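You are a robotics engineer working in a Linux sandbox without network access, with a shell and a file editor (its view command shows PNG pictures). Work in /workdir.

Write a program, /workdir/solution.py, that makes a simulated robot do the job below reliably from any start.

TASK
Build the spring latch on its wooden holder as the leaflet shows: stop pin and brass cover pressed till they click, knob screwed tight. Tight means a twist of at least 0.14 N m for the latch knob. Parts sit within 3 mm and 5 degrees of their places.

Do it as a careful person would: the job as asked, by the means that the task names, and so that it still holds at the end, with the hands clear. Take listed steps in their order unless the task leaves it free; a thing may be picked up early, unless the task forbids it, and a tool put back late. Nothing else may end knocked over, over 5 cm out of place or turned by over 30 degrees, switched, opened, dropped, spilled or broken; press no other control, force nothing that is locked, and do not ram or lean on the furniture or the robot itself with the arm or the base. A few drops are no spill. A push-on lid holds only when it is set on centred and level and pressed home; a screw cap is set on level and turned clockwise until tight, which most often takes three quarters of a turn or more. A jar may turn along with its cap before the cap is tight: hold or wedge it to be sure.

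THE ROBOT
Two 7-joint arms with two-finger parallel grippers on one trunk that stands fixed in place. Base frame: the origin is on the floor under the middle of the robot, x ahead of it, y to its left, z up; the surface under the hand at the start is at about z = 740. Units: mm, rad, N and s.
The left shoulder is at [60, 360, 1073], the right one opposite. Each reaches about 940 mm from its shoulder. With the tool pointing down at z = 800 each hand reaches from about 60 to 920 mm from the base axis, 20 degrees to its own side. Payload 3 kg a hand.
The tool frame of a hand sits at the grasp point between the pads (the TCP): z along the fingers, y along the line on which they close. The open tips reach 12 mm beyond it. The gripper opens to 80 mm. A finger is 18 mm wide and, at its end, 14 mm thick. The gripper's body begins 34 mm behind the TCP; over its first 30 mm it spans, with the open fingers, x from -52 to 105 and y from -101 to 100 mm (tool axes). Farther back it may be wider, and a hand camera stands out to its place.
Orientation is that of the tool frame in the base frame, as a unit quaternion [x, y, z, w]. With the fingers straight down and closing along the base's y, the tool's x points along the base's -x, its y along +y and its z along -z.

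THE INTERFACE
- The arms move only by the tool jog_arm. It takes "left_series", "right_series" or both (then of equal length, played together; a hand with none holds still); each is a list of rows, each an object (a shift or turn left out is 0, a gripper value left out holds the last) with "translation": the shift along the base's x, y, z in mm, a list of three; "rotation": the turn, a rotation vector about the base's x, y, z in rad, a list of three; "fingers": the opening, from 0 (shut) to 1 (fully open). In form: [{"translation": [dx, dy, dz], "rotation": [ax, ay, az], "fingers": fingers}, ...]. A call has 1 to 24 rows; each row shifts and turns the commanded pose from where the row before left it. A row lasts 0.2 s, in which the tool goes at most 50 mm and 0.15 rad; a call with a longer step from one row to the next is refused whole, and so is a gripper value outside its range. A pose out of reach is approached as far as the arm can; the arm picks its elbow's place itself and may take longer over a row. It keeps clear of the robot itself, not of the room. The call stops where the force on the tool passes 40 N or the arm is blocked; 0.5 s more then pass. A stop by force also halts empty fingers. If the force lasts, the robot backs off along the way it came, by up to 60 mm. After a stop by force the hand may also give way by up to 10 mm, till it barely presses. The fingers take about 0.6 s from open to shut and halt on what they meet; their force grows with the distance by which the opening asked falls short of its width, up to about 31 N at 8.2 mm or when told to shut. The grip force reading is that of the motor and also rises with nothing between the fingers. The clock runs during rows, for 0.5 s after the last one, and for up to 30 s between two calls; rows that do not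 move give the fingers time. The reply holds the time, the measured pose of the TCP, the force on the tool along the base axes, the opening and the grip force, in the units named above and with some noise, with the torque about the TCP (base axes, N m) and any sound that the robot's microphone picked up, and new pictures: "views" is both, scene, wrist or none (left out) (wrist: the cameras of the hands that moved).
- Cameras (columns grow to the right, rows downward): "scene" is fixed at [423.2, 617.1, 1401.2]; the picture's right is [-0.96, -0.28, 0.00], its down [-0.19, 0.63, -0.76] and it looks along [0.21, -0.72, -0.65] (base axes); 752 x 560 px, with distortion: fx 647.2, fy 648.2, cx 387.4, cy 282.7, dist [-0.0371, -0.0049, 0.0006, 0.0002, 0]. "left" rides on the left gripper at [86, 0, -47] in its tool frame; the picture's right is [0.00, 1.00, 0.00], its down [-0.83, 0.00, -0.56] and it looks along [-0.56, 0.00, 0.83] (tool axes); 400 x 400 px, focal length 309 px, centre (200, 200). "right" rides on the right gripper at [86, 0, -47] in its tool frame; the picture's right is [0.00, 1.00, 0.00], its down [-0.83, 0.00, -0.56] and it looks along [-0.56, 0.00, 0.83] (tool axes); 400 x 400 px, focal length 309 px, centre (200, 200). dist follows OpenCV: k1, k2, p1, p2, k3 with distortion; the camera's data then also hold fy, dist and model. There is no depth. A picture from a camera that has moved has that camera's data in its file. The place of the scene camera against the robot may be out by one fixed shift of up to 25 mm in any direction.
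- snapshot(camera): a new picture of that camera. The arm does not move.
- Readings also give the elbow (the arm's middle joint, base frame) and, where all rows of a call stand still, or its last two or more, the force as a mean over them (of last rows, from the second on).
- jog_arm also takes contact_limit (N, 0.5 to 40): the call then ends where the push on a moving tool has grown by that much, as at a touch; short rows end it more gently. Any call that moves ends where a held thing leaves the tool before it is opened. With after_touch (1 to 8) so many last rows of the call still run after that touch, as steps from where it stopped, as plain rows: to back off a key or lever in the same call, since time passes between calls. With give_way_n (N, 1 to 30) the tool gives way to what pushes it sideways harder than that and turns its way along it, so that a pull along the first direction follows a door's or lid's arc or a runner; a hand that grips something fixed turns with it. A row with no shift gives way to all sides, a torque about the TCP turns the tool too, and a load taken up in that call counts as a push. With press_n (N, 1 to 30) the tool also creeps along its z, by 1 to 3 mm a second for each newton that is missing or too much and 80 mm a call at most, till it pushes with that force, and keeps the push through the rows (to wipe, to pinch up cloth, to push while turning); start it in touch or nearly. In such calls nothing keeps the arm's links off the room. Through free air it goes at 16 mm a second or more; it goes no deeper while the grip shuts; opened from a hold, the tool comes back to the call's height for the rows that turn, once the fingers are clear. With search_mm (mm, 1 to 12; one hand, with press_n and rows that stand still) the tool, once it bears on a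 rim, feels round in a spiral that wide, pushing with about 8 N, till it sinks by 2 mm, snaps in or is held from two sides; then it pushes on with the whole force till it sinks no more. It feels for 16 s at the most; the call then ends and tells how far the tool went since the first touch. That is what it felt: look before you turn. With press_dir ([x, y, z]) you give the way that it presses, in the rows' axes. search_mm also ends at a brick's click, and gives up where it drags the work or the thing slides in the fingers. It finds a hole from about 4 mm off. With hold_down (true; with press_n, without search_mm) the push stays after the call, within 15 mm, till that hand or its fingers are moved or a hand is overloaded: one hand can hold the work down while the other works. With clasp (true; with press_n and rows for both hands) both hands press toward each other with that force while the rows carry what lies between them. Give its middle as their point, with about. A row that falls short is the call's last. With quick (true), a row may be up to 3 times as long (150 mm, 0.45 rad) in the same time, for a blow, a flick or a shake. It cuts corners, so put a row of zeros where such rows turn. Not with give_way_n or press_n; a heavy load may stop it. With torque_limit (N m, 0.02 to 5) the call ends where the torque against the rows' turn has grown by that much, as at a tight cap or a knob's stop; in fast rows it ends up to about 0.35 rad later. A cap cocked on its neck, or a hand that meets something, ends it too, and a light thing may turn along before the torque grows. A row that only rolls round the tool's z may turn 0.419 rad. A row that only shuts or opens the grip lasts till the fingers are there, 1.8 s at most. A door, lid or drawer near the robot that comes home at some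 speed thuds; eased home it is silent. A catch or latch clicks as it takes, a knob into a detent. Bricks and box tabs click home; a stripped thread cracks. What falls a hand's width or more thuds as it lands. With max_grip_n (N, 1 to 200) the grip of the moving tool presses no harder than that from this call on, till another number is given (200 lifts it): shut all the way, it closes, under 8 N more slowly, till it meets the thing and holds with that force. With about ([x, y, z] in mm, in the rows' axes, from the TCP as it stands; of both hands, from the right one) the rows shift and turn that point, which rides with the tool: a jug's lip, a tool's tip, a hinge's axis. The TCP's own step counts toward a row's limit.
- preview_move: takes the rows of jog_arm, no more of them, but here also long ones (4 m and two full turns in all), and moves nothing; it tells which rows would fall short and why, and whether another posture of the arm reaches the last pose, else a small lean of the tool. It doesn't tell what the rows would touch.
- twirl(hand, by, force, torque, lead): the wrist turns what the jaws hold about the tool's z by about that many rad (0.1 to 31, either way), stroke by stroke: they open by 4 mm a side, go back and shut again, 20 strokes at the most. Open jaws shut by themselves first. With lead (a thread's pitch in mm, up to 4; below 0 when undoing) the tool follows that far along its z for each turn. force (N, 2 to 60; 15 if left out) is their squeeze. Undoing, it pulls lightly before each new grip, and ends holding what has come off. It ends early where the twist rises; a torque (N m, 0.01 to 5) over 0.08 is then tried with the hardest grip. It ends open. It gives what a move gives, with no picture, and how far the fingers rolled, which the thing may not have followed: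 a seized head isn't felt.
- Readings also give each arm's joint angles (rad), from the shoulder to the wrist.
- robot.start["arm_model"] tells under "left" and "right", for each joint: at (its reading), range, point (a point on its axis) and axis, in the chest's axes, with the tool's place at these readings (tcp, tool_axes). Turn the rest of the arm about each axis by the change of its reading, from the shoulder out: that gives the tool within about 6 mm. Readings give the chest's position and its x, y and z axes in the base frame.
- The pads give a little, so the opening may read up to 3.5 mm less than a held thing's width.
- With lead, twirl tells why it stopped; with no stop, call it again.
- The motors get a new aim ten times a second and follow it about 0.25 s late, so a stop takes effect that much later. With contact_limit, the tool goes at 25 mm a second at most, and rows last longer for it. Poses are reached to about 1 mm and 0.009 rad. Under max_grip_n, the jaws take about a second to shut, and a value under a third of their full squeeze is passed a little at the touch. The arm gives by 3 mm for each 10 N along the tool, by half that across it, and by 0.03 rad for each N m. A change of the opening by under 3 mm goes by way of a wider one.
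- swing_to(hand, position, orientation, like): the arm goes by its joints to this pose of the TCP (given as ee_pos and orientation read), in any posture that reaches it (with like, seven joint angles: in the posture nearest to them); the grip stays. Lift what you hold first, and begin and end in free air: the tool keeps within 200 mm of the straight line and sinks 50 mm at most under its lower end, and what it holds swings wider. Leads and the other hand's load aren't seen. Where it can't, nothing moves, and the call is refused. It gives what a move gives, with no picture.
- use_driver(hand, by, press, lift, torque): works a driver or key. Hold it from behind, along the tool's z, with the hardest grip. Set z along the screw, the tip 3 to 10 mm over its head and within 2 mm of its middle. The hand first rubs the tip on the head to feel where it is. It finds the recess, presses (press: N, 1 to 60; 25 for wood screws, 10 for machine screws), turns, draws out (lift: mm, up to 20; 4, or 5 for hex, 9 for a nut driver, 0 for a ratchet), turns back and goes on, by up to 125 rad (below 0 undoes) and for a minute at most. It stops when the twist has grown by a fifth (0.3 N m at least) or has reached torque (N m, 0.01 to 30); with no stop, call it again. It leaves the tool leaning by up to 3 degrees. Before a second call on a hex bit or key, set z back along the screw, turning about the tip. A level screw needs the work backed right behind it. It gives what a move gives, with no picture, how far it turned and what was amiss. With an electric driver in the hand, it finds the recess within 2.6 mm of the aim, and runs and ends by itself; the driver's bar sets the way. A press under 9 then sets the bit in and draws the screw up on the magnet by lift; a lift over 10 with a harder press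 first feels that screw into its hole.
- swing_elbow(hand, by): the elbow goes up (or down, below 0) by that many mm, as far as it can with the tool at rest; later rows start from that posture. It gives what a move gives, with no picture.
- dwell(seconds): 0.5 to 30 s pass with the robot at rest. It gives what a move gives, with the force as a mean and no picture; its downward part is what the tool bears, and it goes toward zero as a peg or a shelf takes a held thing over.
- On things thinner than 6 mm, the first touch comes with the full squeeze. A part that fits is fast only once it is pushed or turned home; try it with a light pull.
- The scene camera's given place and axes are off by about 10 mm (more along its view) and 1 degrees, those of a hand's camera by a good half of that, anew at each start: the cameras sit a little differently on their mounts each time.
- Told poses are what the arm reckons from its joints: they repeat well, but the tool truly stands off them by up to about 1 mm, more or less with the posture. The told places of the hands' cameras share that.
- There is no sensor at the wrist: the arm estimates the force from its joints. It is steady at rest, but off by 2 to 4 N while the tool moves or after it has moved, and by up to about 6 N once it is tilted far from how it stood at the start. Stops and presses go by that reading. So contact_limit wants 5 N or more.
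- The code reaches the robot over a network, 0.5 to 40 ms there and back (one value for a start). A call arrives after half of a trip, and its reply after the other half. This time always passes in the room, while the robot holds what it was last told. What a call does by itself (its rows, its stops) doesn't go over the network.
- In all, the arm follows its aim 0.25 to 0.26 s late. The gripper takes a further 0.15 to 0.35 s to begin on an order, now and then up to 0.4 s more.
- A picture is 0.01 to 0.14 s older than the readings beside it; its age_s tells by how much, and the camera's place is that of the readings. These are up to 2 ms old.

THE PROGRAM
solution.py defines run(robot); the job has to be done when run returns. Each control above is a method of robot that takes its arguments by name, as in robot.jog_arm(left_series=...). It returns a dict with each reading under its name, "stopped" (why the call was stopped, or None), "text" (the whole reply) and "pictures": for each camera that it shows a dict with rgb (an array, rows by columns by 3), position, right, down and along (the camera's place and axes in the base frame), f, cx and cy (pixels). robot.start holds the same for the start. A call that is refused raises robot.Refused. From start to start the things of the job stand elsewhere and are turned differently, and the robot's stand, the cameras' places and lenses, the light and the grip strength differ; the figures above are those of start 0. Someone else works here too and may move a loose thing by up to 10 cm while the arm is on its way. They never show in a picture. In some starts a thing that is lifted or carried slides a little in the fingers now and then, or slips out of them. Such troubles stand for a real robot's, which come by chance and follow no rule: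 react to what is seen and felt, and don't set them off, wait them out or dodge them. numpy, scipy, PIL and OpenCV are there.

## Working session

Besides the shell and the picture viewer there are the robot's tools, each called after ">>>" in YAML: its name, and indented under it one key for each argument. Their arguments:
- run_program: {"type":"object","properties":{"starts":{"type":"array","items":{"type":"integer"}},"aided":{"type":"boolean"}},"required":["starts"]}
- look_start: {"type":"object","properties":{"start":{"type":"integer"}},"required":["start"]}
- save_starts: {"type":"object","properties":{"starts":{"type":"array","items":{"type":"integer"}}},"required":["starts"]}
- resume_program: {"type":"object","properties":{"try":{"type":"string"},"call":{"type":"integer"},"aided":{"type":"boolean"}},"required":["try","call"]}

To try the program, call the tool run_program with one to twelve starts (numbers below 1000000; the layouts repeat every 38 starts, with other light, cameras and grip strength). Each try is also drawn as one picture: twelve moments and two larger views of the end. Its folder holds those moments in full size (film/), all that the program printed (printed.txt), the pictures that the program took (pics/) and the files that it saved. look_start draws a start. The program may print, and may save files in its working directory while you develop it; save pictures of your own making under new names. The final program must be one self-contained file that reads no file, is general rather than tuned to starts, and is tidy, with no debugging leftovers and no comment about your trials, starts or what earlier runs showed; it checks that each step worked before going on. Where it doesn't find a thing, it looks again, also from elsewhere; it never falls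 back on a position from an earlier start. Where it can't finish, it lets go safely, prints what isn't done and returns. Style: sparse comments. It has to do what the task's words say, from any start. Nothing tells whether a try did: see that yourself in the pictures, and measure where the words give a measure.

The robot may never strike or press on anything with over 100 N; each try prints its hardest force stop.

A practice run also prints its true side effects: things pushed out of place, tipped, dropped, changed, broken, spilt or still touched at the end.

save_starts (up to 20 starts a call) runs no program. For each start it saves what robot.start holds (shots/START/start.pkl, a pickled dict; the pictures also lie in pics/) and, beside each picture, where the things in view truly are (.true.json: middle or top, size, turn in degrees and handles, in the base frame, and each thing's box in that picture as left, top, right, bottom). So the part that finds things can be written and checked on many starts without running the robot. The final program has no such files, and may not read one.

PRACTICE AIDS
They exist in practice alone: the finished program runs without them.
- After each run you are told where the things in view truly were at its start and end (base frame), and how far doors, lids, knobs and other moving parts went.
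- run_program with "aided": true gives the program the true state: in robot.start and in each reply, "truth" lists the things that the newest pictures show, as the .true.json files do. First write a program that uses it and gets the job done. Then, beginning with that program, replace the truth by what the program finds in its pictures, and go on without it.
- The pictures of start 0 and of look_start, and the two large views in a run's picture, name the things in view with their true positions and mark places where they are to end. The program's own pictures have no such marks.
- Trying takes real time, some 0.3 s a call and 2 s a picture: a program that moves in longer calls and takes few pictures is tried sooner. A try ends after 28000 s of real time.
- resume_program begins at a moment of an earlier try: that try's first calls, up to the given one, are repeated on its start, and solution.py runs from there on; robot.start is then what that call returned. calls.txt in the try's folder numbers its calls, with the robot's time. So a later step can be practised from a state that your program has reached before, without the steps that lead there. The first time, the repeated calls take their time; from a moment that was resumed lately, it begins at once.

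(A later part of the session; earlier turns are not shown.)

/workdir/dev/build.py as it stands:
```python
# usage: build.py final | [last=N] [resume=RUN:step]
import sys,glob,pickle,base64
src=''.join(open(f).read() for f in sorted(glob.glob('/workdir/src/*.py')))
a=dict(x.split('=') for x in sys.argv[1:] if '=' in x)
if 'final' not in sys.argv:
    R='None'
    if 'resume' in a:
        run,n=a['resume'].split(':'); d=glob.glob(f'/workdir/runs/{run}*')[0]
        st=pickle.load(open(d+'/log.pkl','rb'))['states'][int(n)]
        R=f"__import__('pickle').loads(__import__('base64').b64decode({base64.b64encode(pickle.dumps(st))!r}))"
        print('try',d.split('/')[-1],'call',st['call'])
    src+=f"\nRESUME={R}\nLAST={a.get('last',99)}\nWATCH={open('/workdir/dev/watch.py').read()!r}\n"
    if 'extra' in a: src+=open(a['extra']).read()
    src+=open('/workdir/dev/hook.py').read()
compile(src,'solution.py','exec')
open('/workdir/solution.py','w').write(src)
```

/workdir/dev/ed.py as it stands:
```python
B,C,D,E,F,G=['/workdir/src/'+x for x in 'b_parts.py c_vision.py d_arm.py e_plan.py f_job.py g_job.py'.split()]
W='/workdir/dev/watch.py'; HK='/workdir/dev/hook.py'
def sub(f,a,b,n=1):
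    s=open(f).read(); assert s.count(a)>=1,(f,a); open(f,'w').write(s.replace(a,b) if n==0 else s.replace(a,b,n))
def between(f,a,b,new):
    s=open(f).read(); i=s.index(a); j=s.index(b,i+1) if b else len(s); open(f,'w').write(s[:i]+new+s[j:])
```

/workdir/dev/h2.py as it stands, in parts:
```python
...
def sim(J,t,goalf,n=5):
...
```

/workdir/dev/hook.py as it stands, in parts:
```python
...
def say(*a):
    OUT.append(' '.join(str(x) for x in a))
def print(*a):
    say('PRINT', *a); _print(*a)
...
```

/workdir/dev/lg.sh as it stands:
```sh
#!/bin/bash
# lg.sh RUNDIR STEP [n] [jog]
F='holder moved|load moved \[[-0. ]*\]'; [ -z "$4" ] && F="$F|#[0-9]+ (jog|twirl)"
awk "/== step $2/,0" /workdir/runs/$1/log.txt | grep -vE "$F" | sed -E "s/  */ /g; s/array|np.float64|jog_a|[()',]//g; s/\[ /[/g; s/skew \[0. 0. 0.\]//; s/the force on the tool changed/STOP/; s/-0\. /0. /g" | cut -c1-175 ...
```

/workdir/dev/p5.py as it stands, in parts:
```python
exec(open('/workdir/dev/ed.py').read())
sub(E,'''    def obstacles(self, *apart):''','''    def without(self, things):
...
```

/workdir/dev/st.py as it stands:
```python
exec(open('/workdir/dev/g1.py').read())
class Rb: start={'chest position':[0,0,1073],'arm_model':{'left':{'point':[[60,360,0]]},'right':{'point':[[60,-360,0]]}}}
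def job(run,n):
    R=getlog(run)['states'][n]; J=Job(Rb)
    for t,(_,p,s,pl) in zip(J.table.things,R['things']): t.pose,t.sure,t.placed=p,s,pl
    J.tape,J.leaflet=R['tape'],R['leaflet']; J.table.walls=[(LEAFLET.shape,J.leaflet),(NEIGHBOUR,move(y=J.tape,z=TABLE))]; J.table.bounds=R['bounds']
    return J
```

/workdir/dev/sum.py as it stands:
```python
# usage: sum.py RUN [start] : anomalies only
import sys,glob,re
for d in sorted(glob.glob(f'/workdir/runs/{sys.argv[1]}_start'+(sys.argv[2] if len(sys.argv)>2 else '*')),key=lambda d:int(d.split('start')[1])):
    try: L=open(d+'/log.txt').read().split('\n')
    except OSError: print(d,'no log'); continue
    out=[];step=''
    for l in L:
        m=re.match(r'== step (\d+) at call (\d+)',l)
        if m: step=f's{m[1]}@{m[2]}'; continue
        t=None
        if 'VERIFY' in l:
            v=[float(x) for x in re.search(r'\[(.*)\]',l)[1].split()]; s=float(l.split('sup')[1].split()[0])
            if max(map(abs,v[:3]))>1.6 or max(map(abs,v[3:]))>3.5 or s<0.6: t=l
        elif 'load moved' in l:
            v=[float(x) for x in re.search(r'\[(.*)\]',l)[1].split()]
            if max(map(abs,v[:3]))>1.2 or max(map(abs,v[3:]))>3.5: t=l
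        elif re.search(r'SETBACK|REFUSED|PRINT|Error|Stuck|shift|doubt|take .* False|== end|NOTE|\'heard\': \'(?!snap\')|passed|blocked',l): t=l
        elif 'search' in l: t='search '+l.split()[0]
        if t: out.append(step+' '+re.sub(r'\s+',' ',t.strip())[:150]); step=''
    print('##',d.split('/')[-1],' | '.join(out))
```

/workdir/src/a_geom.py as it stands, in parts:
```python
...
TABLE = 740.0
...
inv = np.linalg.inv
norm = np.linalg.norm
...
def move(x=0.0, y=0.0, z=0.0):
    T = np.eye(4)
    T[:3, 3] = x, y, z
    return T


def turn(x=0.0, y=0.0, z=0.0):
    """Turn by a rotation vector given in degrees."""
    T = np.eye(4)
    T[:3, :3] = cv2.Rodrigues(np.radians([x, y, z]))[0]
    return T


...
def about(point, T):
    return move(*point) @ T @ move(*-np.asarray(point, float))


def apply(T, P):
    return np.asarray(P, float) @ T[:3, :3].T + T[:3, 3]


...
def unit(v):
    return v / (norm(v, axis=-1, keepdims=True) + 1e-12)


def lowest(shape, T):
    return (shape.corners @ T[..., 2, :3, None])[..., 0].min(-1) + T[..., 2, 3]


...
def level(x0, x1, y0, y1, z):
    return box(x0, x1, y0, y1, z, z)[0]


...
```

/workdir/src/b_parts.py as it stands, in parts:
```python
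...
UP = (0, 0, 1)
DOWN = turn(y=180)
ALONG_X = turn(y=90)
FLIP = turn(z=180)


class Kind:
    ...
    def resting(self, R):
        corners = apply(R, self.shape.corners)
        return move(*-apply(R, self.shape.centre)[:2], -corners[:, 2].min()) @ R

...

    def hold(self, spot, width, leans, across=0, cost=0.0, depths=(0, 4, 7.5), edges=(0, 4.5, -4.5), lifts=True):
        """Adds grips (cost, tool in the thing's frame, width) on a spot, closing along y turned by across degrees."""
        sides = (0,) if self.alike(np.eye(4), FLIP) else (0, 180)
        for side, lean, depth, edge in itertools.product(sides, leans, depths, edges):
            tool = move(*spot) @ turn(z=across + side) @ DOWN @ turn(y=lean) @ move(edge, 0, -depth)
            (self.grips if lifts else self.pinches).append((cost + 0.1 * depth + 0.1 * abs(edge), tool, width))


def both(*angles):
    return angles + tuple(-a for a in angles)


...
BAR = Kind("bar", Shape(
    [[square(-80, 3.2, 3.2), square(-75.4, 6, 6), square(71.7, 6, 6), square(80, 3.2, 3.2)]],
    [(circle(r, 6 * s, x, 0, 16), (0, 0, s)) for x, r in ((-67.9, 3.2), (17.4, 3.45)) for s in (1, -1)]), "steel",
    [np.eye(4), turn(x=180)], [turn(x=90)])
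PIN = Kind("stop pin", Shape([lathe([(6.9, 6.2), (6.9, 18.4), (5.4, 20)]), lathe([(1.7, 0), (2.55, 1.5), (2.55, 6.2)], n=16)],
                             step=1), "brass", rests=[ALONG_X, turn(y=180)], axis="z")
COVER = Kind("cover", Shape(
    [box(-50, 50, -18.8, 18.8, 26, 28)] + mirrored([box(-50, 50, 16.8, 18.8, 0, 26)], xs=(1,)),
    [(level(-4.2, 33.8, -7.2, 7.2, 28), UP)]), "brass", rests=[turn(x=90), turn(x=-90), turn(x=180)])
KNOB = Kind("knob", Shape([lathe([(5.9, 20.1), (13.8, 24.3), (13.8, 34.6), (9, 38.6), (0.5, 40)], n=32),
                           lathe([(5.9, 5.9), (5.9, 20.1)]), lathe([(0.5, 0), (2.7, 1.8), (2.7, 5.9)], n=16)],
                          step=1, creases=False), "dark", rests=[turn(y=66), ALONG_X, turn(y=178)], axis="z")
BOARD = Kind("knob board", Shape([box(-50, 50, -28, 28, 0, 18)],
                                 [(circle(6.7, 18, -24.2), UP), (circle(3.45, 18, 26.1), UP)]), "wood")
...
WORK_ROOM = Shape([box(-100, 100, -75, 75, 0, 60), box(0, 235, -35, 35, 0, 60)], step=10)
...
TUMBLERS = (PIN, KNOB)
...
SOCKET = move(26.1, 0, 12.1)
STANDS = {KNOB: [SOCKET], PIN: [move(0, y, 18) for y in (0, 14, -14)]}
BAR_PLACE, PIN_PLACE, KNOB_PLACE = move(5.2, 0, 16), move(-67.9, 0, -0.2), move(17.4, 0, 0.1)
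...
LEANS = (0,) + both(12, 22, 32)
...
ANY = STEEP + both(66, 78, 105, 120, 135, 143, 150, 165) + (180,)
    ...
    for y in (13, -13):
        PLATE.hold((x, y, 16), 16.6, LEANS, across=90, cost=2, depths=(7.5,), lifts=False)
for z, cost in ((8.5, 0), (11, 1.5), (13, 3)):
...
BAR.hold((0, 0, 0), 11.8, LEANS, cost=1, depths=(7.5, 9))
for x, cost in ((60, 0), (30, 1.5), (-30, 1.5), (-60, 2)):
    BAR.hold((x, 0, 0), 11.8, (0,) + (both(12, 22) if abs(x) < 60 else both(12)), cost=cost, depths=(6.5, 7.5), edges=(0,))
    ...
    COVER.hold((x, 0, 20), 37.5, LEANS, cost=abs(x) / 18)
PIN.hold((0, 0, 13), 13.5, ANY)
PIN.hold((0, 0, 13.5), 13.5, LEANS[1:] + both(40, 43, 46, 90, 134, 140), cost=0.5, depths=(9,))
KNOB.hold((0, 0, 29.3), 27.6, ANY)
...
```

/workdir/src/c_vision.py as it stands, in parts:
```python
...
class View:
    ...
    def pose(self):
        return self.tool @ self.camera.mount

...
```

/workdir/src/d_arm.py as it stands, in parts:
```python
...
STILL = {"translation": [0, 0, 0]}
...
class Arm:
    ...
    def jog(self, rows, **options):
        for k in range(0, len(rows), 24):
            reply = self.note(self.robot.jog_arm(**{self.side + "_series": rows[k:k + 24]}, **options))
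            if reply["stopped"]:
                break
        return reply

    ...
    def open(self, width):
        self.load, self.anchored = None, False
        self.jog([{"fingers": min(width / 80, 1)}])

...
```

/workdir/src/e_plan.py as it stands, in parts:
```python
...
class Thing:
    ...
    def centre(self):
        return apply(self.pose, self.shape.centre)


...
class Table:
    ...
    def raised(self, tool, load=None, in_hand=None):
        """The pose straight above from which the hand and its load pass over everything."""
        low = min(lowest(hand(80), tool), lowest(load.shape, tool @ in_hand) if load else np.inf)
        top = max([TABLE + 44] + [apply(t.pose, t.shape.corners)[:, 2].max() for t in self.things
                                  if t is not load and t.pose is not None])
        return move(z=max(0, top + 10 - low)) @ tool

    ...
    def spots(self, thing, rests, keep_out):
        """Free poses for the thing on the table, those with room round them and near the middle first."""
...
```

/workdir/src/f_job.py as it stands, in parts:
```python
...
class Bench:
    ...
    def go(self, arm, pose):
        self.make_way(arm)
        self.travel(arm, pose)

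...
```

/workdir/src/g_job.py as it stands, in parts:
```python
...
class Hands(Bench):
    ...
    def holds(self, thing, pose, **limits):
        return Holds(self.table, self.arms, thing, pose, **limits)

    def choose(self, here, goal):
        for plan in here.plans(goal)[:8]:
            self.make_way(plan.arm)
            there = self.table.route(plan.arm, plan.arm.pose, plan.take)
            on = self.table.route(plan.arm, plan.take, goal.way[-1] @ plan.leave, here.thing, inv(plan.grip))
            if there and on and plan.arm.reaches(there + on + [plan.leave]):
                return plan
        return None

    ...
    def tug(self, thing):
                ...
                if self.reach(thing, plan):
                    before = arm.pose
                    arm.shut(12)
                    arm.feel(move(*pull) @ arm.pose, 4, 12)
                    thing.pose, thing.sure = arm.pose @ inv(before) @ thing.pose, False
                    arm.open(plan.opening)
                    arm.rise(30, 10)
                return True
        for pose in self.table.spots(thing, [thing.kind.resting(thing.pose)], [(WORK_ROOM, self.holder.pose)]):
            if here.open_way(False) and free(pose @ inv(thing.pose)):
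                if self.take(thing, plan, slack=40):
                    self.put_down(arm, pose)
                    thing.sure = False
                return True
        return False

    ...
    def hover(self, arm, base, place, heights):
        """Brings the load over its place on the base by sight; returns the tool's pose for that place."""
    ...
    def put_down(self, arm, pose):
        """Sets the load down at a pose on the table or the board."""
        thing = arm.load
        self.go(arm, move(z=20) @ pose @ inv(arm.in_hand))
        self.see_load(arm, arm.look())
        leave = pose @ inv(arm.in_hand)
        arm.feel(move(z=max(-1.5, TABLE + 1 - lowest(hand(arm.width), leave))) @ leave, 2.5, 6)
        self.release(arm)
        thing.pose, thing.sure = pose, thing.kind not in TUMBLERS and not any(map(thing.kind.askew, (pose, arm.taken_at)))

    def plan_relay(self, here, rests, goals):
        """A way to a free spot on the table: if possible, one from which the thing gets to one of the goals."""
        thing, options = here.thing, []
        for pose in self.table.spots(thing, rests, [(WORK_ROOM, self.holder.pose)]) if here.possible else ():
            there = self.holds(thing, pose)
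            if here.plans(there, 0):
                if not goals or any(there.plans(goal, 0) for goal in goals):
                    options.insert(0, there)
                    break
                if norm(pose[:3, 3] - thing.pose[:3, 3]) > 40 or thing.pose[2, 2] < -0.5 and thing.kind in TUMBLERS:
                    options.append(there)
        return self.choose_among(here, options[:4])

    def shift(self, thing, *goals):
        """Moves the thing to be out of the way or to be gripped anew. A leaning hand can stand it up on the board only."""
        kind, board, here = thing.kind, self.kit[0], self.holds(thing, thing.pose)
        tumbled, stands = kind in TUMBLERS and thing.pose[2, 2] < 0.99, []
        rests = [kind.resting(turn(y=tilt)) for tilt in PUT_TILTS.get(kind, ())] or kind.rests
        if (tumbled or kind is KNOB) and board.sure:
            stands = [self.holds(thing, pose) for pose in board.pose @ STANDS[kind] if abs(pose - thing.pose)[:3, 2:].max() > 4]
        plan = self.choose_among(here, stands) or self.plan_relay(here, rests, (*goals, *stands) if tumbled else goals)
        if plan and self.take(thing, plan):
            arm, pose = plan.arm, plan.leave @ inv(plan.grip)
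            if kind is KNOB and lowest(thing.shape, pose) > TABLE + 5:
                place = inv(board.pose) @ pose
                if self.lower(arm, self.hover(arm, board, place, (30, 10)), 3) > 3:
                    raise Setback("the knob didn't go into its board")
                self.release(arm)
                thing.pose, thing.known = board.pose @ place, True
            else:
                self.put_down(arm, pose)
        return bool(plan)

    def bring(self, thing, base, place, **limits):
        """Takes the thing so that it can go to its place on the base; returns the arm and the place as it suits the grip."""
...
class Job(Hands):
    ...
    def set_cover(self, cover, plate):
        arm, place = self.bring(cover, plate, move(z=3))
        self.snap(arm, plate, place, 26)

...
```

>>> run_program:
  starts: [12,13,14,15,17,19,20,21]

```text
start 12: the program ran to its end; ended at 606 s after 290 calls; force stops 0; side effects: none; picture: runs/038_start12/film.png
truly, at the start (base frame, mm): latch plate middle [834.0, 193.0, 749.0], turned 30.0 degrees; nylon guide middle [734.0, 41.0, 753.0], turned 77.0 degrees; nylon guide middle [782.0, 99.0, 753.0], turned -16.0 degrees; coil spring middle [570.0, 158.0, 751.0], turned -180.0 degrees; latch bar middle [620.0, -28.0, 746.0], turned -76.0 degrees; brass cover middle [824.0, -252.0, 754.0], turned -65.0 degrees; latch knob middle [709.0, -239.0, 760.0], turned 122.0 degrees; stop pin middle [673.0, -7.0, 750.0], turned -10.0 degrees; rubber buffer middle [690.0, 299.0, 769.0], turned -90.0 degrees; nylon wheel middle [598.0, 300.0, 749.0], turned -90.0 degrees; rubber buffer middle [690.0, 351.0, 769.0], turned -90.0 degrees; axle washer middle [740.0, 299.0, 770.0], turned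 -90.0 degrees; axle washer middle [740.0, 351.0, 770.0], turned -90.0 degrees; knob board middle [620.0, -265.0, 749.0], turned -90.0 degrees; brass bush middle [790.0, 299.0, 773.0], turned -90.0 degrees; nylon wheel middle [590.0, 395.0, 749.0], turned -90.0 degrees
truly, at the end (base frame, mm): latch plate middle [755.0, -70.0, 769.0], turned -91.0 degrees; nylon guide middle [756.0, -28.0, 776.0], turned 89.0 degrees; nylon guide middle [754.0, -112.0, 776.0], turned 89.0 degrees; coil spring middle [755.0, -60.0, 776.0], turned -91.0 degrees; latch bar middle [755.0, -75.0, 775.0], turned -91.0 degrees; brass cover middle [755.0, -70.0, 777.0], turned -91.0 degrees; latch knob middle [754.0, -92.0, 796.0], turned -7.0 degrees; stop pin middle [756.0, -7.0, 785.0], turned -55.0 degrees; nylon wheel middle [590.0, 395.0, 749.0], turned -90.0 degrees; nylon wheel middle [598.0, 300.0, 749.0], turned -90.0 degrees; knob board middle [620.0, -265.0, 749.0], turned -90.0 degrees; rubber buffer middle [690.0, 351.0, 769.0], turned -90.0 degrees; rubber buffer middle [690.0, 299.0, 769.0], turned -90.0 degrees; axle washer middle [740.0, 351.0, 770.0], turned -90.0 degrees; axle washer middle [740.0, 299.0, 770.0], turned -90.0 degrees; axle board middle [765.0, 325.0, 756.0], turned -90.0 degrees

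start 13: the program ran to its end; ended at 739 s after 385 calls; force stops 0; side effects: none; picture: runs/038_start13/film.png
truly, at the start (base frame, mm): latch plate middle [668.0, 172.0, 749.0], turned 174.0 degrees; nylon guide middle [775.0, 138.0, 753.0], turned -88.0 degrees; nylon guide middle [877.0, -105.0, 753.0], turned 152.0 degrees; coil spring middle [756.0, 54.0, 751.0], turned 173.0 degrees; latch bar middle [609.0, -22.0, 746.0], turned 29.0 degrees; brass cover middle [804.0, -211.0, 754.0], turned -172.0 degrees; latch knob middle [629.0, -133.0, 760.0], turned 134.0 degrees; stop pin middle [604.0, -345.0, 750.0], turned 131.0 degrees; rubber buffer middle [690.0, 299.0, 769.0], turned -90.0 degrees; knob board middle [620.0, -265.0, 749.0], turned -90.0 degrees; nylon wheel middle [598.0, 300.0, 749.0], turned -90.0 degrees; axle washer middle [740.0, 299.0, 770.0], turned -90.0 degrees; rubber buffer middle [690.0, 351.0, 769.0], turned -90.0 degrees; brass bush middle [790.0, 299.0, 773.0], turned -90.0 degrees; axle washer middle [740.0, 351.0, 770.0], turned -90.0 degrees; nylon wheel middle [590.0, 395.0, 749.0], turned -90.0 degrees
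truly, at the end (base frame, mm): latch plate middle [755.0, -70.0, 769.0], turned -91.0 degrees; nylon guide middle [756.0, -28.0, 776.0], turned -91.0 degrees; nylon guide middle [754.0, -112.0, 776.0], turned -91.0 degrees; coil spring middle [755.0, -59.0, 776.0], turned -91.0 degrees; latch bar middle [755.0, -74.0, 775.0], turned -92.0 degrees; brass cover middle [755.0, -70.0, 777.0], turned -91.0 degrees; latch knob middle [754.0, -91.0, 796.0], turned -8.0 degrees; stop pin middle [757.0, -6.0, 785.0], turned 104.0 degrees; knob board middle [620.0, -265.0, 749.0], turned -90.0 degrees; rubber buffer middle [690.0, 351.0, 769.0], turned -90.0 degrees; axle washer middle [740.0, 351.0, 770.0], turned -90.0 degrees; axle washer middle [740.0, 299.0, 770.0], turned -90.0 degrees; axle board middle [765.0, 325.0, 756.0], turned -90.0 degrees; brass bush middle [790.0, 351.0, 773.0], turned -90.0 degrees; brass bush middle [790.0, 299.0, 773.0], turned -90.0 degrees

start 14: the program ran to its end; ended at 585 s after 354 calls; force stops 0; side effects: none; picture: runs/038_start14/film.png
truly, at the start (base frame, mm): latch plate middle [845.0, 167.0, 749.0], turned -69.0 degrees; nylon guide middle [617.0, 233.0, 753.0], turned -76.0 degrees; nylon guide middle [750.0, 182.0, 753.0], turned -3.0 degrees; coil spring middle [747.0, 116.0, 751.0], turned -3.0 degrees; latch bar middle [638.0, 113.0, 746.0], turned -133.0 degrees; brass cover middle [616.0, -2.0, 754.0], turned -167.0 degrees; latch knob middle [711.0, -153.0, 760.0], turned 5.0 degrees; stop pin middle [536.0, -140.0, 750.0], turned -159.0 degrees; knob board middle [620.0, -165.0, 749.0], turned -90.0 degrees; nylon wheel middle [598.0, 400.0, 749.0], turned -90.0 degrees; rubber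 buffer middle [690.0, 399.0, 769.0], turned -90.0 degrees; nylon wheel middle [590.0, 495.0, 749.0], turned -90.0 degrees; rubber buffer middle [690.0, 451.0, 769.0], turned -90.0 degrees; axle washer middle [740.0, 399.0, 770.0], turned -90.0 degrees
truly, at the end (base frame, mm): latch plate middle [755.0, 31.0, 769.0], turned -90.0 degrees; nylon guide middle [756.0, -11.0, 776.0], turned -90.0 degrees; nylon guide middle [756.0, 73.0, 776.0], turned -90.0 degrees; coil spring middle [756.0, 40.0, 776.0], turned -90.0 degrees; latch bar middle [756.0, 27.0, 776.0], turned -90.0 degrees; brass cover middle [605.0, 60.0, 754.0], turned -123.0 degrees; latch knob middle [711.0, -153.0, 760.0], turned 5.0 degrees; stop pin middle [756.0, 95.0, 785.0], turned 168.0 degrees; nylon wheel middle [598.0, 400.0, 749.0], turned -90.0 degrees; nylon wheel middle [590.0, 495.0, 749.0], turned -90.0 degrees; rubber buffer middle [690.0, 399.0, 769.0], turned -90.0 degrees; rubber buffer middle [690.0, 451.0, 769.0], turned -90.0 degrees; knob board middle [620.0, -165.0, 749.0], turned -90.0 degrees; axle washer middle [740.0, 399.0, 770.0], turned -90.0 degrees; axle washer middle [740.0, 451.0, 770.0], turned -90.0 degrees; axle board middle [765.0, 425.0, 756.0], turned -90.0 degrees
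Stopped: the cover couldn't be taken. Not done: cover, knob.

start 15: the program ran to its end; ended at 613 s after 306 calls; force stops 0; side effects: none; picture: runs/038_start15/film.png
truly, at the start (base frame, mm): latch plate middle [580.0, 87.0, 749.0], turned 4.0 degrees; nylon guide middle [740.0, -101.0, 753.0], turned -15.0 degrees; nylon guide middle [391.0, -7.0, 753.0], turned -178.0 degrees; coil spring middle [596.0, 243.0, 751.0], turned 83.0 degrees; latch bar middle [585.0, -132.0, 746.0], turned 147.0 degrees; brass cover middle [724.0, -228.0, 754.0], turned -20.0 degrees; latch knob middle [515.0, -19.0, 760.0], turned 176.0 degrees; stop pin middle [386.0, -171.0, 750.0], turned 46.0 degrees; axle washer middle [590.0, 349.0, 770.0], turned -90.0 degrees; brass bush middle [640.0, 349.0, 773.0], turned -90.0 degrees; rubber buffer middle [540.0, 349.0, 769.0], turned -90.0 degrees; axle bolt middle [690.0, 349.0, 765.0], turned -70.0 degrees; axle washer middle [590.0, 401.0, 770.0], turned -90.0 degrees; brass bush middle [640.0, 401.0, 773.0], turned -90.0 degrees; rubber buffer middle [540.0, 401.0, 769.0], turned -90.0 degrees; knob board middle [470.0, -215.0, 749.0], turned -90.0 degrees
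truly, at the end (base frame, mm): latch plate middle [605.0, -20.0, 769.0], turned -91.0 degrees; nylon guide middle [605.0, 22.0, 776.0], turned 89.0 degrees; coil spring middle [605.0, -10.0, 776.0], turned 89.0 degrees; latch bar middle [604.0, -26.0, 775.0], turned -90.0 degrees; brass cover middle [605.0, -20.0, 777.0], turned -91.0 degrees; latch knob middle [604.0, -43.0, 796.0], turned 19.0 degrees; stop pin middle [605.0, 42.0, 785.0], turned 34.0 degrees; nylon wheel middle [448.0, 350.0, 749.0], turned -90.0 degrees; rubber buffer middle [540.0, 349.0, 769.0], turned -90.0 degrees; rubber buffer middle [540.0, 401.0, 769.0], turned -90.0 degrees; axle washer middle [590.0, 349.0, 770.0], turned -90.0 degrees; axle washer middle [590.0, 401.0, 770.0], turned -90.0 degrees; knob board middle [470.0, -215.0, 749.0], turned -90.0 degrees; brass bush middle [640.0, 349.0, 773.0], turned -90.0 degrees; brass bush middle [640.0, 401.0, 773.0], turned -90.0 degrees; axle board middle [615.0, 375.0, 756.0], turned -90.0 degrees

start 17: the program ran to its end; ended at 600 s after 322 calls; force stops 0; side effects: none; picture: runs/038_start17/film.png
truly, at the start (base frame, mm): latch plate middle [512.0, 127.0, 749.0], turned -62.0 degrees; nylon guide middle [578.0, -6.0, 753.0], turned 92.0 degrees; nylon guide middle [753.0, 157.0, 753.0], turned -32.0 degrees; coil spring middle [477.0, 19.0, 751.0], turned 9.0 degrees; latch bar middle [407.0, -137.0, 746.0], turned 88.0 degrees; brass cover middle [630.0, -285.0, 754.0], turned -146.0 degrees; latch knob middle [498.0, -152.0, 760.0], turned -120.0 degrees; stop pin middle [535.0, -74.0, 750.0], turned 165.0 degrees; knob board middle [520.0, -315.0, 749.0], turned -90.0 degrees; rubber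 buffer middle [590.0, 249.0, 769.0], turned -90.0 degrees; axle washer middle [640.0, 249.0, 770.0], turned -90.0 degrees; nylon wheel middle [498.0, 250.0, 749.0], turned -90.0 degrees; rubber buffer middle [590.0, 301.0, 769.0], turned -90.0 degrees; axle washer middle [640.0, 301.0, 770.0], turned -90.0 degrees; brass bush middle [690.0, 249.0, 773.0], turned -90.0 degrees; brass bush middle [690.0, 301.0, 773.0], turned -90.0 degrees
truly, at the end (base frame, mm): latch plate middle [655.0, -120.0, 769.0], turned -91.0 degrees; nylon guide middle [655.0, -78.0, 776.0], turned 90.0 degrees; nylon guide middle [654.0, -162.0, 776.0], turned -91.0 degrees; coil spring middle [655.0, -109.0, 776.0], turned 90.0 degrees; latch bar middle [655.0, -125.0, 775.0], turned -90.0 degrees; brass cover middle [655.0, -120.0, 777.0], turned -91.0 degrees; latch knob middle [654.0, -142.0, 796.0], turned 96.0 degrees; stop pin middle [655.0, -57.0, 786.0], turned 135.0 degrees; knob board middle [520.0, -315.0, 749.0], turned -90.0 degrees

start 19: the program ran to its end; ended at 773 s after 435 calls; force stops 0; side effects: none; picture: runs/038_start19/film.png
truly, at the start (base frame, mm): latch plate middle [666.0, 56.0, 749.0], turned -22.0 degrees; nylon guide middle [456.0, -49.0, 753.0], turned -61.0 degrees; nylon guide middle [547.0, 12.0, 753.0], turned 137.0 degrees; coil spring middle [569.0, 231.0, 751.0], turned -21.0 degrees; latch bar middle [525.0, -354.0, 746.0], turned 2.0 degrees; brass cover middle [588.0, -171.0, 754.0], turned -89.0 degrees; latch knob middle [695.0, -145.0, 760.0], turned -97.0 degrees; stop pin middle [411.0, 21.0, 750.0], turned -172.0 degrees; rubber buffer middle [590.0, 299.0, 769.0], turned -90.0 degrees;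 axle washer middle [640.0, 299.0, 770.0], turned -90.0 degrees; brass bush middle [690.0, 299.0, 773.0], turned -90.0 degrees; nylon wheel middle [498.0, 300.0, 749.0], turned -90.0 degrees; knob board middle [520.0, -265.0, 749.0], turned -90.0 degrees; rubber buffer middle [590.0, 351.0, 769.0], turned -90.0 degrees; axle washer middle [640.0, 351.0, 770.0], turned -90.0 degrees; axle bolt middle [740.0, 299.0, 765.0], turned -70.0 degrees
truly, at the end (base frame, mm): latch plate middle [655.0, -70.0, 769.0], turned -91.0 degrees; nylon guide middle [656.0, -28.0, 776.0], turned -91.0 degrees; nylon guide middle [654.0, -112.0, 776.0], turned 89.0 degrees; coil spring middle [655.0, -59.0, 776.0], turned -90.0 degrees; latch bar middle [655.0, -74.0, 775.0], turned -91.0 degrees; brass cover middle [655.0, -70.0, 777.0], turned -91.0 degrees; latch knob middle [654.0, -91.0, 796.0], turned -9.0 degrees; stop pin middle [656.0, -6.0, 786.0], turned 163.0 degrees; nylon wheel middle [490.0, 395.0, 749.0], turned -90.0 degrees; nylon wheel middle [498.0, 300.0, 749.0], turned -90.0 degrees; rubber buffer middle [590.0, 351.0, 769.0], turned -90.0 degrees; knob board middle [520.0, -265.0, 749.0], turned -90.0 degrees; rubber buffer middle [590.0, 299.0, 769.0], turned -90.0 degrees; axle washer middle [640.0, 351.0, 770.0], turned -90.0 degrees; axle washer middle [640.0, 299.0, 770.0], turned -90.0 degrees; brass bush middle [690.0, 351.0, 773.0], turned -90.0 degrees

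start 20: the program ran to its end; ended at 679 s after 360 calls; force stops 0; side effects: none; picture: runs/038_start20/film.png
truly, at the start (base frame, mm): latch plate middle [707.0, 64.0, 749.0], turned -163.0 degrees; nylon guide middle [548.0, 111.0, 753.0], turned -22.0 degrees; nylon guide middle [609.0, 6.0, 753.0], turned 126.0 degrees; coil spring middle [483.0, 160.0, 751.0], turned 16.0 degrees; latch bar middle [508.0, -12.0, 746.0], turned 76.0 degrees; brass cover middle [694.0, -255.0, 754.0], turned -62.0 degrees; latch knob middle [506.0, -133.0, 760.0], turned -96.0 degrees; stop pin middle [726.0, -155.0, 750.0], turned 83.0 degrees; knob board middle [520.0, -315.0, 749.0], turned -90.0 degrees; rubber buffer middle [590.0, 249.0, 769.0], turned -90.0 degrees; axle washer middle [640.0, 249.0, 770.0], turned -90.0 degrees; rubber buffer middle [590.0, 301.0, 769.0], turned -90.0 degrees; brass bush middle [690.0, 249.0, 773.0], turned -90.0 degrees; axle washer middle [640.0, 301.0, 770.0], turned -90.0 degrees; nylon wheel middle [498.0, 250.0, 749.0], turned -90.0 degrees; brass bush middle [690.0, 301.0, 773.0], turned -90.0 degrees
truly, at the end (base frame, mm): latch plate middle [655.0, -120.0, 769.0], turned -91.0 degrees; nylon guide middle [656.0, -78.0, 776.0], turned -91.0 degrees; nylon guide middle [654.0, -162.0, 776.0], turned 89.0 degrees; coil spring middle [655.0, -109.0, 776.0], turned -91.0 degrees; latch bar middle [655.0, -126.0, 775.0], turned -92.0 degrees; brass cover middle [655.0, -120.0, 777.0], turned -91.0 degrees; latch knob middle [654.0, -143.0, 796.0], turned 119.0 degrees; stop pin middle [657.0, -58.0, 785.0], turned 129.0 degrees; nylon wheel middle [490.0, 345.0, 749.0], turned -90.0 degrees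; knob board middle [520.0, -315.0, 749.0], turned -90.0 degrees; nylon wheel middle [498.0, 250.0, 749.0], turned -90.0 degrees; rubber buffer middle [590.0, 301.0, 769.0], turned -90.0 degrees; rubber buffer middle [590.0, 249.0, 769.0], turned -90.0 degrees; axle washer middle [640.0, 301.0, 770.0], turned -90.0 degrees; axle washer middle [640.0, 249.0, 770.0], turned -90.0 degrees; brass bush middle [690.0, 301.0, 773.0], turned -90.0 degrees

start 21: the program ran to its end; ended at 828 s after 420 calls; force stops 0; side effects: none; picture: runs/038_start21/film.png
truly, at the start (base frame, mm): latch plate middle [830.0, -40.0, 749.0], turned 118.0 degrees; nylon guide middle [702.0, 29.0, 753.0], turned 76.0 degrees; nylon guide middle [589.0, -106.0, 753.0], turned -160.0 degrees; coil spring middle [809.0, -221.0, 751.0], turned 4.0 degrees; latch bar middle [708.0, -265.0, 746.0], turned 112.0 degrees; brass cover middle [800.0, -314.0, 754.0], turned 91.0 degrees; latch knob middle [588.0, -178.0, 760.0], turned 126.0 degrees; stop pin middle [843.0, -154.0, 747.0], turned 53.0 degrees; knob board middle [620.0, -315.0, 749.0], turned -90.0 degrees; nylon wheel middle [598.0, 250.0, 749.0], turned -90.0 degrees
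truly, at the end (base frame, mm): latch plate middle [755.0, -120.0, 769.0], turned -91.0 degrees; nylon guide middle [756.0, -78.0, 776.0], turned 89.0 degrees; nylon guide middle [754.0, -162.0, 776.0], turned -91.0 degrees; latch bar middle [755.0, -124.0, 775.0], turned -92.0 degrees; brass cover middle [755.0, -120.0, 777.0], turned -91.0 degrees; latch knob middle [754.0, -141.0, 796.0], turned -33.0 degrees; stop pin middle [757.0, -56.0, 785.0], turned -135.0 degrees; nylon wheel middle [590.0, 345.0, 749.0], turned -90.0 degrees; knob board middle [620.0, -315.0, 749.0], turned -90.0 degrees; nylon wheel middle [598.0, 250.0, 749.0], turned -90.0 degrees; rubber buffer middle [690.0, 301.0, 769.0], turned -90.0 degrees; rubber buffer middle [690.0, 249.0, 769.0], turned -90.0 degrees; axle washer middle [740.0, 301.0, 770.0], turned -90.0 degrees; axle washer middle [740.0, 249.0, 770.0], turned -90.0 degrees; axle board middle [765.0, 275.0, 756.0], turned -90.0 degrees; brass bush middle [790.0, 301.0, 773.0], turned -90.0 degrees
```

```bash
cd /workdir && python dev/sum.py 038
```

```text
## 038_start12 s1@20 VERIFY v19 plate [-0.7 0.5 0.9 0. -0. 0. ] sup 0.54 3624 | s2@43 search #69 | s8@230 == end call 290 clock 606.0 cpu 44
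## 038_start13 s1@19 take plate False moved [ 0.4 -0.4 -0. -0.8] rates [0.07] | s3@79 search #100 |  search #107 |  search #119 | s5@156 shift cover True [626.9 119. 754. ] | s6@211 shift stop pin True [596.9 -11. 750. ] | s8@315 == end call 385 clock 739.1 cpu 67
## 038_start14 s1@20 SETBACK #37 the plate slipped out of the fingers | s3@98 v36 load moved [ 0.5 0. 2.3 0. 0.1 -0. ] rate 0.52 |  search #123 | s4@126 shift spring True [599.2 185. 751. ] |  v48 load moved [-0.5 0.2 -2.9 0. -2.9 0.3] rate 0.69 | s7@263 take cover False moved [ 1.4 -1.7 -0. -0.2] rates [0.23] |  SETBACK #292 the cover slipped out of the fingers | s7@294 shift cover False [604.1 59.9 754. ] |  NOTE tug cover False [0. 0. 0.] |  SETBACK #301 the cover couldn't be taken | s7@303 shift cover False [604.2 60. 754. ] |  NOTE tug cover False [0. 0. 0.] |  SETBACK #307 the cover couldn't be taken | s7@309 shift cover False [604.2 59.8 754. ] |  NOTE tug cover False [0. 0. 0.] |  SETBACK #313 the cover couldn't be taken | s7@315 shift cover False [604.3 59.8 754. ] |  NOTE tug cover False [0. 0. 0.] |  SETBACK #319 the cover couldn't be taken | s7@321 shift cover False [604.1 59.9 754. ] |  NOTE tug cover False [0. 0. 0.] |  SETBACK #325 the cover couldn't be taken | s7@327 shift cover False [604.4 59.9 754. ] |  NOTE tug cover False [0. 0. 0.] |  SETBACK #331 the cover couldn't be taken | s7@333 shift cover False [604.4 59.8 754. ] |  NOTE tug cover False [0. 0. 0.] |  SETBACK #337 the cover couldn't be taken | s7@339 shift cover False [604. 59.8 754. ] |  NOTE tug cover False [0. 0. 0.] |  SETBACK #343 the cover couldn't be taken | s7@345 shift cover False [604.3 59.7 754. ] |  NOTE tug cover False [0. 0. 0.] |  SETBACK #349 the cover couldn't be taken |  PRINT Stopped: the cover couldn't be taken. Not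 done: cover, knob. |  == end call 354 clock 585.1 cpu 97
## 038_start15 s2@46 search #68 | s3@71 v29 load moved [ 0.5 -0. 2.2 -0.1 -0.6 0.1] rate 0.67 |  search #94 | s8@239 == end call 306 clock 613.5 cpu 44
## 038_start17 s2@47 search #72 |  VERIFY v25 guide [ 0.2 0.2 0.2 0.2 -3.8 0.2] sup 0.63 523 | s3@75 search #99 | s5@137 shift cover True [487.8 14.7 754. ] | s8@264 == end call 322 clock 600.0 cpu 46
## 038_start19 s1@19 SETBACK #35 the plate slipped out of the fingers | s1@37 shift plate True [494.8 93. 749.4] | s2@107 search #131 | s4@160 v49 load moved [-3.1 0. 1.7 -0. 1.4 0.2] rate 0.78 | s5@195 VERIFY v61 bar [-1.7 -0.3 -1.1 -0.2 -1.7 -0.3] sup 0.79 362 | s8@321 take knob False moved [-1.6 1. -0. -0.1] rates [-0.0] |  v81 load moved [ 1. -0. 2. 0. -6. -0.] rate 0.75 |  shift knob True [514.8 -7. 759. ] |  search #377 |  shift knob True [ 521.6 -291.1 772. ] |  == end call 435 clock 772.8 cpu 77
## 038_start20 s5@126 shift cover True [618.8 65.5 754. ] | s6@186 shift stop pin True [518.8 -14.5 750. ] | s8@283 == end call 360 clock 679.4 cpu 63
## 038_start21 s1@20 shift plate True [793.7 65.5 749.4] | s6@184 shift stop pin False [ 842.9 -153.6 746.9] |  NOTE tug stop pin True [ -4.7 -24.9 0.3] |  shift stop pin True [633.7 45.5 746.9] |  shift stop pin True [ 619.4 -314.5 768. ] |  v77 load moved [-0.4 0.1 -1.3 0. 1.9 -0.1] rate 0.88 |  v78 load moved [ 1.4 0.1 -0.7 0. 0.6 -0. ] rate 0.91 |  search #305 | s7@310 take cover False moved [ 2.7 -1.4 -0. 2.1] rates [0.03] | s8@353 == end call 420 clock 828.4 cpu 70
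```

```bash
cd /workdir && dev/lg.sh 038_start14 7 16; dev/lg.sh 038_start19 8 30; grep "inspect cover" runs/038_start14/log.txt | head -2 | tail -1; python dev/show.py 038_start14 "[-2,-1]" 2 1.2
```

```text
== step 7 at call 263 clock 418.7
 plan cover [616.3 -1.8 754. ] tilt 0 2.1 left lean [0. 0.] [0.1 0.1] yaw -167 -90 open 49.5  at [0. 0. 20.] to [754.5 32.1 782.6]
 take cover False moved [1.4 -1.7 0. -0.2] rates [0.23]
 stock cover:[561 -13 754]
 inspect cover True [560.5 -12.6 754. ] tilt 0 v69 tip 0 res [0.85 561 -13 754]
 plan cover [560.5 -12.6 754. ] tilt 0 2.0 left lean [0. -0.] [0.1 0.1] yaw -168 -90 open 49.5  at [0. 0. 20.] to [754.5 32.1 782.6]
 take cover True moved [1. -0.1 0. 0.1] rates [0.89 0.84]
 SETBACK #292 the cover slipped out of the fingers
== step 7 at call 294 clock 468.1
 stock cover:[608 65 754]
 inspect cover True [604.1 59.9 754. ] tilt 180 v75 tip 0 res [0.91 604 60 754]
 plan cover [604.1 59.9 754. ] tilt 180 None
 shift cover False [604.1 59.9 754. ]
 plan cover [604.1 59.9 754. ] tilt 180 None
 NOTE tug cover False [0. 0. 0.]
 SETBACK #301 the cover couldnt be taken
== step 8 at call 321 clock 462.2
 plan knob [695.8 -143.7 760. ] tilt 0 2.4 right lean [0. -0.] [0.2 0.1] yaw -30 120 open 39.6  at [0.  0.  36.8] to [656.3 -93.8 811.9]
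 take knob False moved [-1.6 1. 0. -0.1] rates [-0.0]
 stock knob:[761 -141 754]
 inspect knob True [756.4 -143.3 759.9] tilt 172 v77 tip 6 res [0.73 756 -143 760]
 plan knob [756.4 -143.3 759.9] tilt 172 None
 plan knob [756.4 -143.3 759.9] tilt 172 None
 plan knob [756.4 -143.3 759.9] tilt 172 6.0 right lean [-0.5 -9. ] [0. -47.] yaw 23 -180 open 39.6  at [1.9 0.  22.1] to [517.5 -7.  759.8]
 take knob True moved [0. -0.1 0.1 1.1] rates [0.8 0.69]
 v81 load moved [1. 0. 2. 0. -6. -0.] rate 0.75
 shift knob True [514.8 -7. 759. ]
 stock knob:[502 -8 751]
 inspect knob True [501.7 -8.3 751.2] tilt 66 v84 tip 0 res [0.8 502 -8 751]
 plan knob [501.7 -8.3 751.2] tilt 66 None
 plan knob [501.7 -8.3 751.2] tilt 66 5.9 right lean [0.1 21. ] [11.7 -43.5] yaw 0 15 open 39.6  at [-2.8 0.  32.1] to [518.  -292.3 784.2]
 take knob True moved [0. -0.2 0.1 0.2] rates [0.81 0.62]
 hover leave [221.3 -136.6 43.8]
 lowered 0.3 off [0.4 -1.4 0.3]
 shift knob True [521.6 -291.1 772. ]
 plan knob [521.6 -291.1 772. ] tilt 0 1.6 right lean [0. 0.] [0.2 0.1] yaw 31 120 open 39.6  at [0.  0.  33.3] to [656.3 -93.8 808.4]
 take knob True moved [-0.4 0.5 0. -0.5] rates [0.98 0.91]
 hover leave [22.6 0.6 68. ]
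 hover leave [22.8 0.3 68. ]
 cpu 14
== end call 435 clock 772.8 cpu 77
  inspect cover True [604.1  59.9 754. ] tilt 180 v75 tip 0 res [(0.91, 604, 60, 754)]
```

View /workdir/dev/v.png

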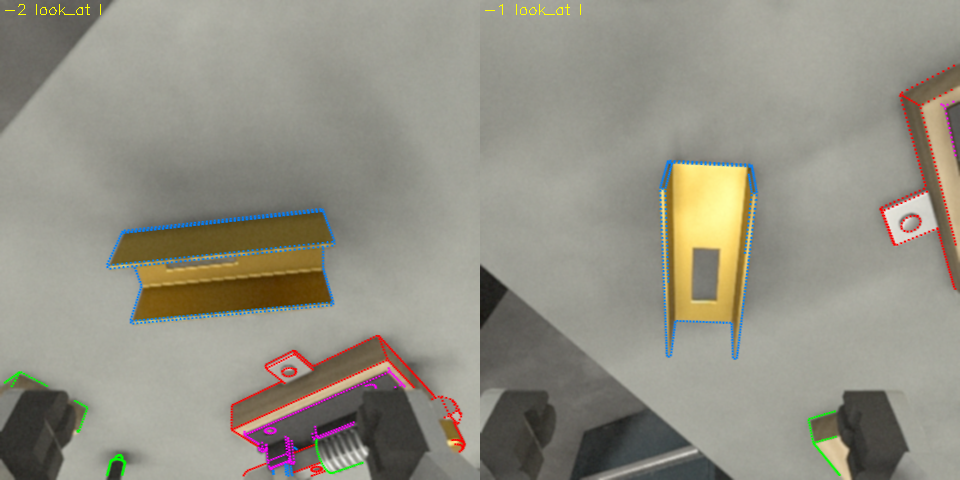

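```bash
cd /workdir && python - <<'E'
exec(open('dev/ed.py').read())
sub(B,'''    def hold(self, spot, width, leans, across=0, cost=0.0,''','''    def hold(self, spot, width, leans, turned=np.eye(4), cost=0.0,''')
sub(B,"on a spot, closing along y turned by across degrees.","on a spot: from above, closing along y, or turned from that.")
sub(B,"move(*spot) @ turn(z=across + side) @ DOWN","move(*spot) @ turned @ turn(z=side) @ DOWN")
sub(B,"across=90","turned=ACROSS",0)
sub(B,"FLIP = turn(z=180)\n","ACROSS = turn(z=90)\nFLIP = turn(z=180)\n")
sub(B,'''    [(level(-4.2, 33.8, -7.2, 7.2, 28), UP)]), "brass", rests=[turn(x=90), turn(x=-90), turn(x=180)])''','''    [(level(-4.2, 33.8, -7.2, 7.2, 27 + s), (0, 0, s)) for s in (1, -1)]), "brass",
    rests=[ALONG_X, turn(y=-90), turn(x=90), turn(x=-90), turn(x=180)])''')
sub(B,"PIN.hold((0, 0, 13), 13.5, ANY)\n",'''    COVER.hold((x, 0, 8), 37.5, LEANS, turned=DOWN, cost=abs(x) / 18, depths=(4,))
    for s in (1, -1):
        COVER.hold((x, 13 * s, 14), 28, LEANS, turned=turn(x=-90 * s), cost=abs(x) / 18, depths=(4,))
for s in (1, -1):
    end = {"leans": (0,) + both(45, 52), "turned": turn(y=90 * s), "cost": 3, "depths": (4, 7.5), "edges": (0,)}
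    COVER.hold((36 * s, 0, 14), 37.5, **end)
    for y in (11, -11):
        COVER.hold((36 * s, y, 14), 28, **dict(end, turned=end["turned"] @ ACROSS))
PIN.hold((0, 0, 13), 13.5, ANY)
''')
sub(G,'''abs(pose - thing.pose)[:3, 2:].max() > 4]
''','''abs(pose - thing.pose)[:3, 2:].max() > 4]
        elif tumbled and kind is COVER:
            stands = [self.holds(thing, pose) for pose in itertools.islice(self.free_spots(thing, rests[:1]), 24)]
''')
sub(G,"tumbled, stands = kind in TUMBLERS and thing.pose[2, 2] < 0.99, []","tumbled, stands = thing.pose[2, 2] < 0.99, []")
sub(G,"if (tumbled or kind is KNOB) and board.sure:","if (kind is KNOB or tumbled and kind is PIN) and board.sure:")
sub(G,"self.table.spots(thing, rests, [(WORK_ROOM, self.holder.pose)])","self.free_spots(thing, rests)")
sub(G,"self.table.spots(thing, [thing.kind.resting(thing.pose)], [(WORK_ROOM, self.holder.pose)])","self.free_spots(thing, [thing.kind.resting(thing.pose)])")
sub(G,"    def choose(self, here, goal):",'''    def free_spots(self, thing, rests):
        return self.table.spots(thing, rests, [(WORK_ROOM, self.holder.pose)])

    def choose(self, here, goal):''')
sub(G,"self.bring(cover, plate, move(z=3))","self.bring(cover, plate, move(z=3), lean=33)")
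E
cat > dev/h4.py <<'E'
exec(open('/workdir/dev/h2.py').read().split("for run in")[0])
for run in sys.argv[1].split(','):
    J=job(run,7); _,plate,cover,bar,knob,g1,g2,pin,spring=J.kit; H=J.holder.pose
    t=cover; c=t.centre
    for r,yaw in ((5,0),(5,70),(3,20),(4,100)):
        t.pose=move(*c[:2],740)@turn(z=yaw)@t.kind.rests[r]; print(run,t.kind.name,c.round(),r,yaw)
        sim(J,t,lambda:J.holds(t,plate.pose@move(z=3),lean=33))
E
python dev/h4.py 038_start14,038_start21,038_start17 2>&1 | cut -c1-150 | sed 's/np.float64//g'
```

```text
038_start14 cover [616.  -2. 754.] 5 0
   shift True ('right', (11.0), (45.0), (45.0), 49.5) [599.  -5. 790.] 90 0.9
   shift True ('right', (12.6), (45.0), (45.0), 49.5) [599.  -5. 754.] 0 0.2
   direct left 1.8 [0. 0. 0.]
038_start14 cover [616.  -2. 754.] 5 70
   shift True ('left', (12.5), (38.0), (52.0), 43.5) [599.  -5. 790.] 90 0.9
   shift True ('right', (12.6), (45.0), (45.0), 49.5) [599.  -5. 754.] 0 0.2
   direct left 1.8 [0. 0. 0.]
038_start14 cover [616.  -2. 754.] 3 20
   shift True ('left', (10.9), (45.0), (45.0), 40) [599.  -5. 790.] 90 0.8
   shift True ('right', (12.6), (45.0), (45.0), 49.5) [599.  -5. 754.] 0 0.2
   direct left 1.8 [0. 0. 0.]
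038_start14 cover [616.  -2. 754.] 4 100
   shift True ('right', (11.0), (45.0), (45.0), 40) [599.  -5. 790.] 90 0.8
   shift True ('right', (12.6), (45.0), (45.0), 49.5) [599.  -5. 754.] 0 0.2
   direct left 1.8 [0. 0. 0.]
038_start21 cover [ 800. -314.  754.] 5 0
   shift True ('right', (11.1), (45.0), (45.0), 49.5) [664.  65. 790.] 90 0.7
   shift True ('left', (12.0), (45.0), (45.0), 49.5) [664.  65. 754.] 0 0.2
   direct right 1.9 [0. 0. 0.]
038_start21 cover [ 800. -314.  754.] 5 70
   shift True ('right', (11.0), (45.0), (45.0), 49.5) [664.  65. 790.] 90 0.7
   shift True ('left', (12.0), (45.0), (45.0), 49.5) [664.  65. 754.] 0 0.2
   direct right 1.9 [0. 0. 0.]
038_start21 cover [ 800. -314.  754.] 3 20
   shift True ('right', (1.9), (0.0), (0.0), 40) [664.  65. 759.] 90 3.3
   shift True ('left', (10.9), (45.0), (45.0), 40) [664.  65. 790.] 90 0.7
   shift True ('left', (12.0), (45.0), (45.0), 49.5) [664.  65. 754.] 0 0.2
   direct right 1.9 [0. 0. 0.]
038_start21 cover [ 800. -314.  754.] 4 100
   shift True ('right', (12.4), (38.0), (52.0), 40) [664.  65. 790.] 90 0.7
   shift True ('left', (12.0), (45.0), (45.0), 49.5) [664.  65. 754.] 0 0.2
   direct right 1.9 [0. 0. 0.]
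038_start17 cover [488.  15. 754.] 5 0
   shift True ('left', (10.8), (45.0), (45.0), 49.5) [488.   5. 790.] 90 0.8
   shift True ('left', (11.1), (45.0), (45.0), 49.5) [488.   5. 754.] 0 0.3
   direct left 1.6 [0. 0. 0.]
038_start17 cover [488.  15. 754.] 5 70
   shift True ('left', (10.8), (45.0), (45.0), 49.5) [488.   5. 790.] 90 0.9
   shift True ('left', (11.1), (45.0), (45.0), 49.5) [488.   5. 754.] 0 0.3
   direct left 1.6 [0. 0. 0.]
038_start17 cover [488.  15. 754.] 3 20
   shift True ('left', (10.7), (45.0), (45.0), 40) [488.   5. 790.] 90 0.8
   shift True ('left', (11.1), (45.0), (45.0), 49.5) [488.   5. 754.] 0 0.3
   direct left 1.6 [0. 0. 0.]
038_start17 cover [488.  15. 754.] 4 100
   shift True ('right', (10.8), (45.0), (45.0), 40) [488.   5. 790.] 90 0.9
   shift True ('left', (11.1), (45.0), (45.0), 49.5) [488.   5. 754.] 0 0.3
   direct left 1.6 [0. 0. 0.]
```

```bash
cd /workdir && python - <<'E'
exec(open('dev/ed.py').read())
sub(B,"for x, cost in ((60, 0), (30, 1.5)","for x in (0, 25, -25):\n    BAR.hold((x, 0, 0), 11.8, LEANS, turned=turn(x=90), cost=abs(x) / 20, depths=(7.5,), edges=(0,))\nfor x, cost in ((60, 0), (30, 1.5)")
sub(B,"PIN: [move(0, y, 18) for y in (0, 14, -14)]}","PIN: [move(0, y, 18) for y in (0, 14, -14)],\n          BAR: [move(-25, y, 24) @ turn(x=90) @ T for y in (31, -31) for T in (np.eye(4), FLIP)]}")
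sub(G,"tumbled, stands = thing.pose[2, 2] < 0.99, []","tumbled, stands = max((thing.pose @ kind.twins)[:, 2, 2]) < (0.99 if kind.axis else 0.7), []")
sub(G,"if (kind is KNOB or tumbled and kind is PIN) and board.sure:","if (kind is KNOB or tumbled) and kind in STANDS and board.sure:")
sub(G,"if abs(pose - thing.pose)[:3, 2:].max() > 4]","if norm(pose - thing.pose) > 9]")
sub(G,"thing.pose, thing.sure = pose, thing.kind not in TUMBLERS and not any(map(thing.kind.askew, (pose, arm.taken_at)))","""may_fall = thing.kind in TUMBLERS or lowest(thing.shape, pose) > TABLE + 1 or any(map(thing.kind.askew, (pose, arm.taken_at)))
        thing.pose, thing.sure = pose, not may_fall""")
E
cat > dev/drop.py <<'E'

_hover0 = Job.hover; DROPPED = set(); RNG = []
def _hover(self, arm, base, place, heights):
    t = arm.load
    if not RNG: RNG.append(np.random.default_rng(int(abs(self.kit[4].centre[0]) * 10 + self.readings['clock'] * 10)))
    if id(t) not in DROPPED and t.kind.name in WHICH and base.kind is not BOARD and not any(a.anchored for a in self.arms):
        DROPPED.add(id(t)); r = RNG[0]
        spot = apply(self.holder.pose, (r.uniform(-80, 80), r.uniform(-55, 55), 0))
        d = unit((spot - arm.pose[:3, 3]) * (1, 1, 0))
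        tool = base.pose @ place @ inv(arm.in_hand); tool[:2, 3] = (spot - 20 * d)[:2]
        tool = about(tool[:3, 3], turn(z=r.uniform(-25, 25))) @ tool
        self.go(arm, self.table.raised(move(z=-50) @ tool, t, arm.in_hand))
        say('  NOTE drop', t.kind.name, apply(inv(self.holder.pose), spot)[:2].round())
        rows = [{'translation': (25 * d).tolist()} for _ in range(3)]; rows[0]['fingers'] = min(1, (arm.width + 14) / 80)
        arm.jog(rows); arm.jog([STILL] * 2); arm.jog([{'fingers': 0}]); arm.jog([STILL] * 2)
    return _hover0(self, arm, base, place, heights)
Job.hover = _hover
_steady0 = Job.steady
def _steady(self, arm, bar, plate):
    left = self.arms[0]
    if id(left.load) not in DROPPED and 'stop pin' in WHICH: self.hover(left, bar, inv(bar.pose) @ left.pose @ left.in_hand, (30,))
    return _steady0(self, arm, bar, plate)
Job.steady = _steady
WHICH = ('plate', 'guide', 'spring', 'bar', 'stop pin', 'cover', 'knob')
E
python dev/build.py resume=038_start14:17 last=7
```

```text
try 038_start14 call 294
```

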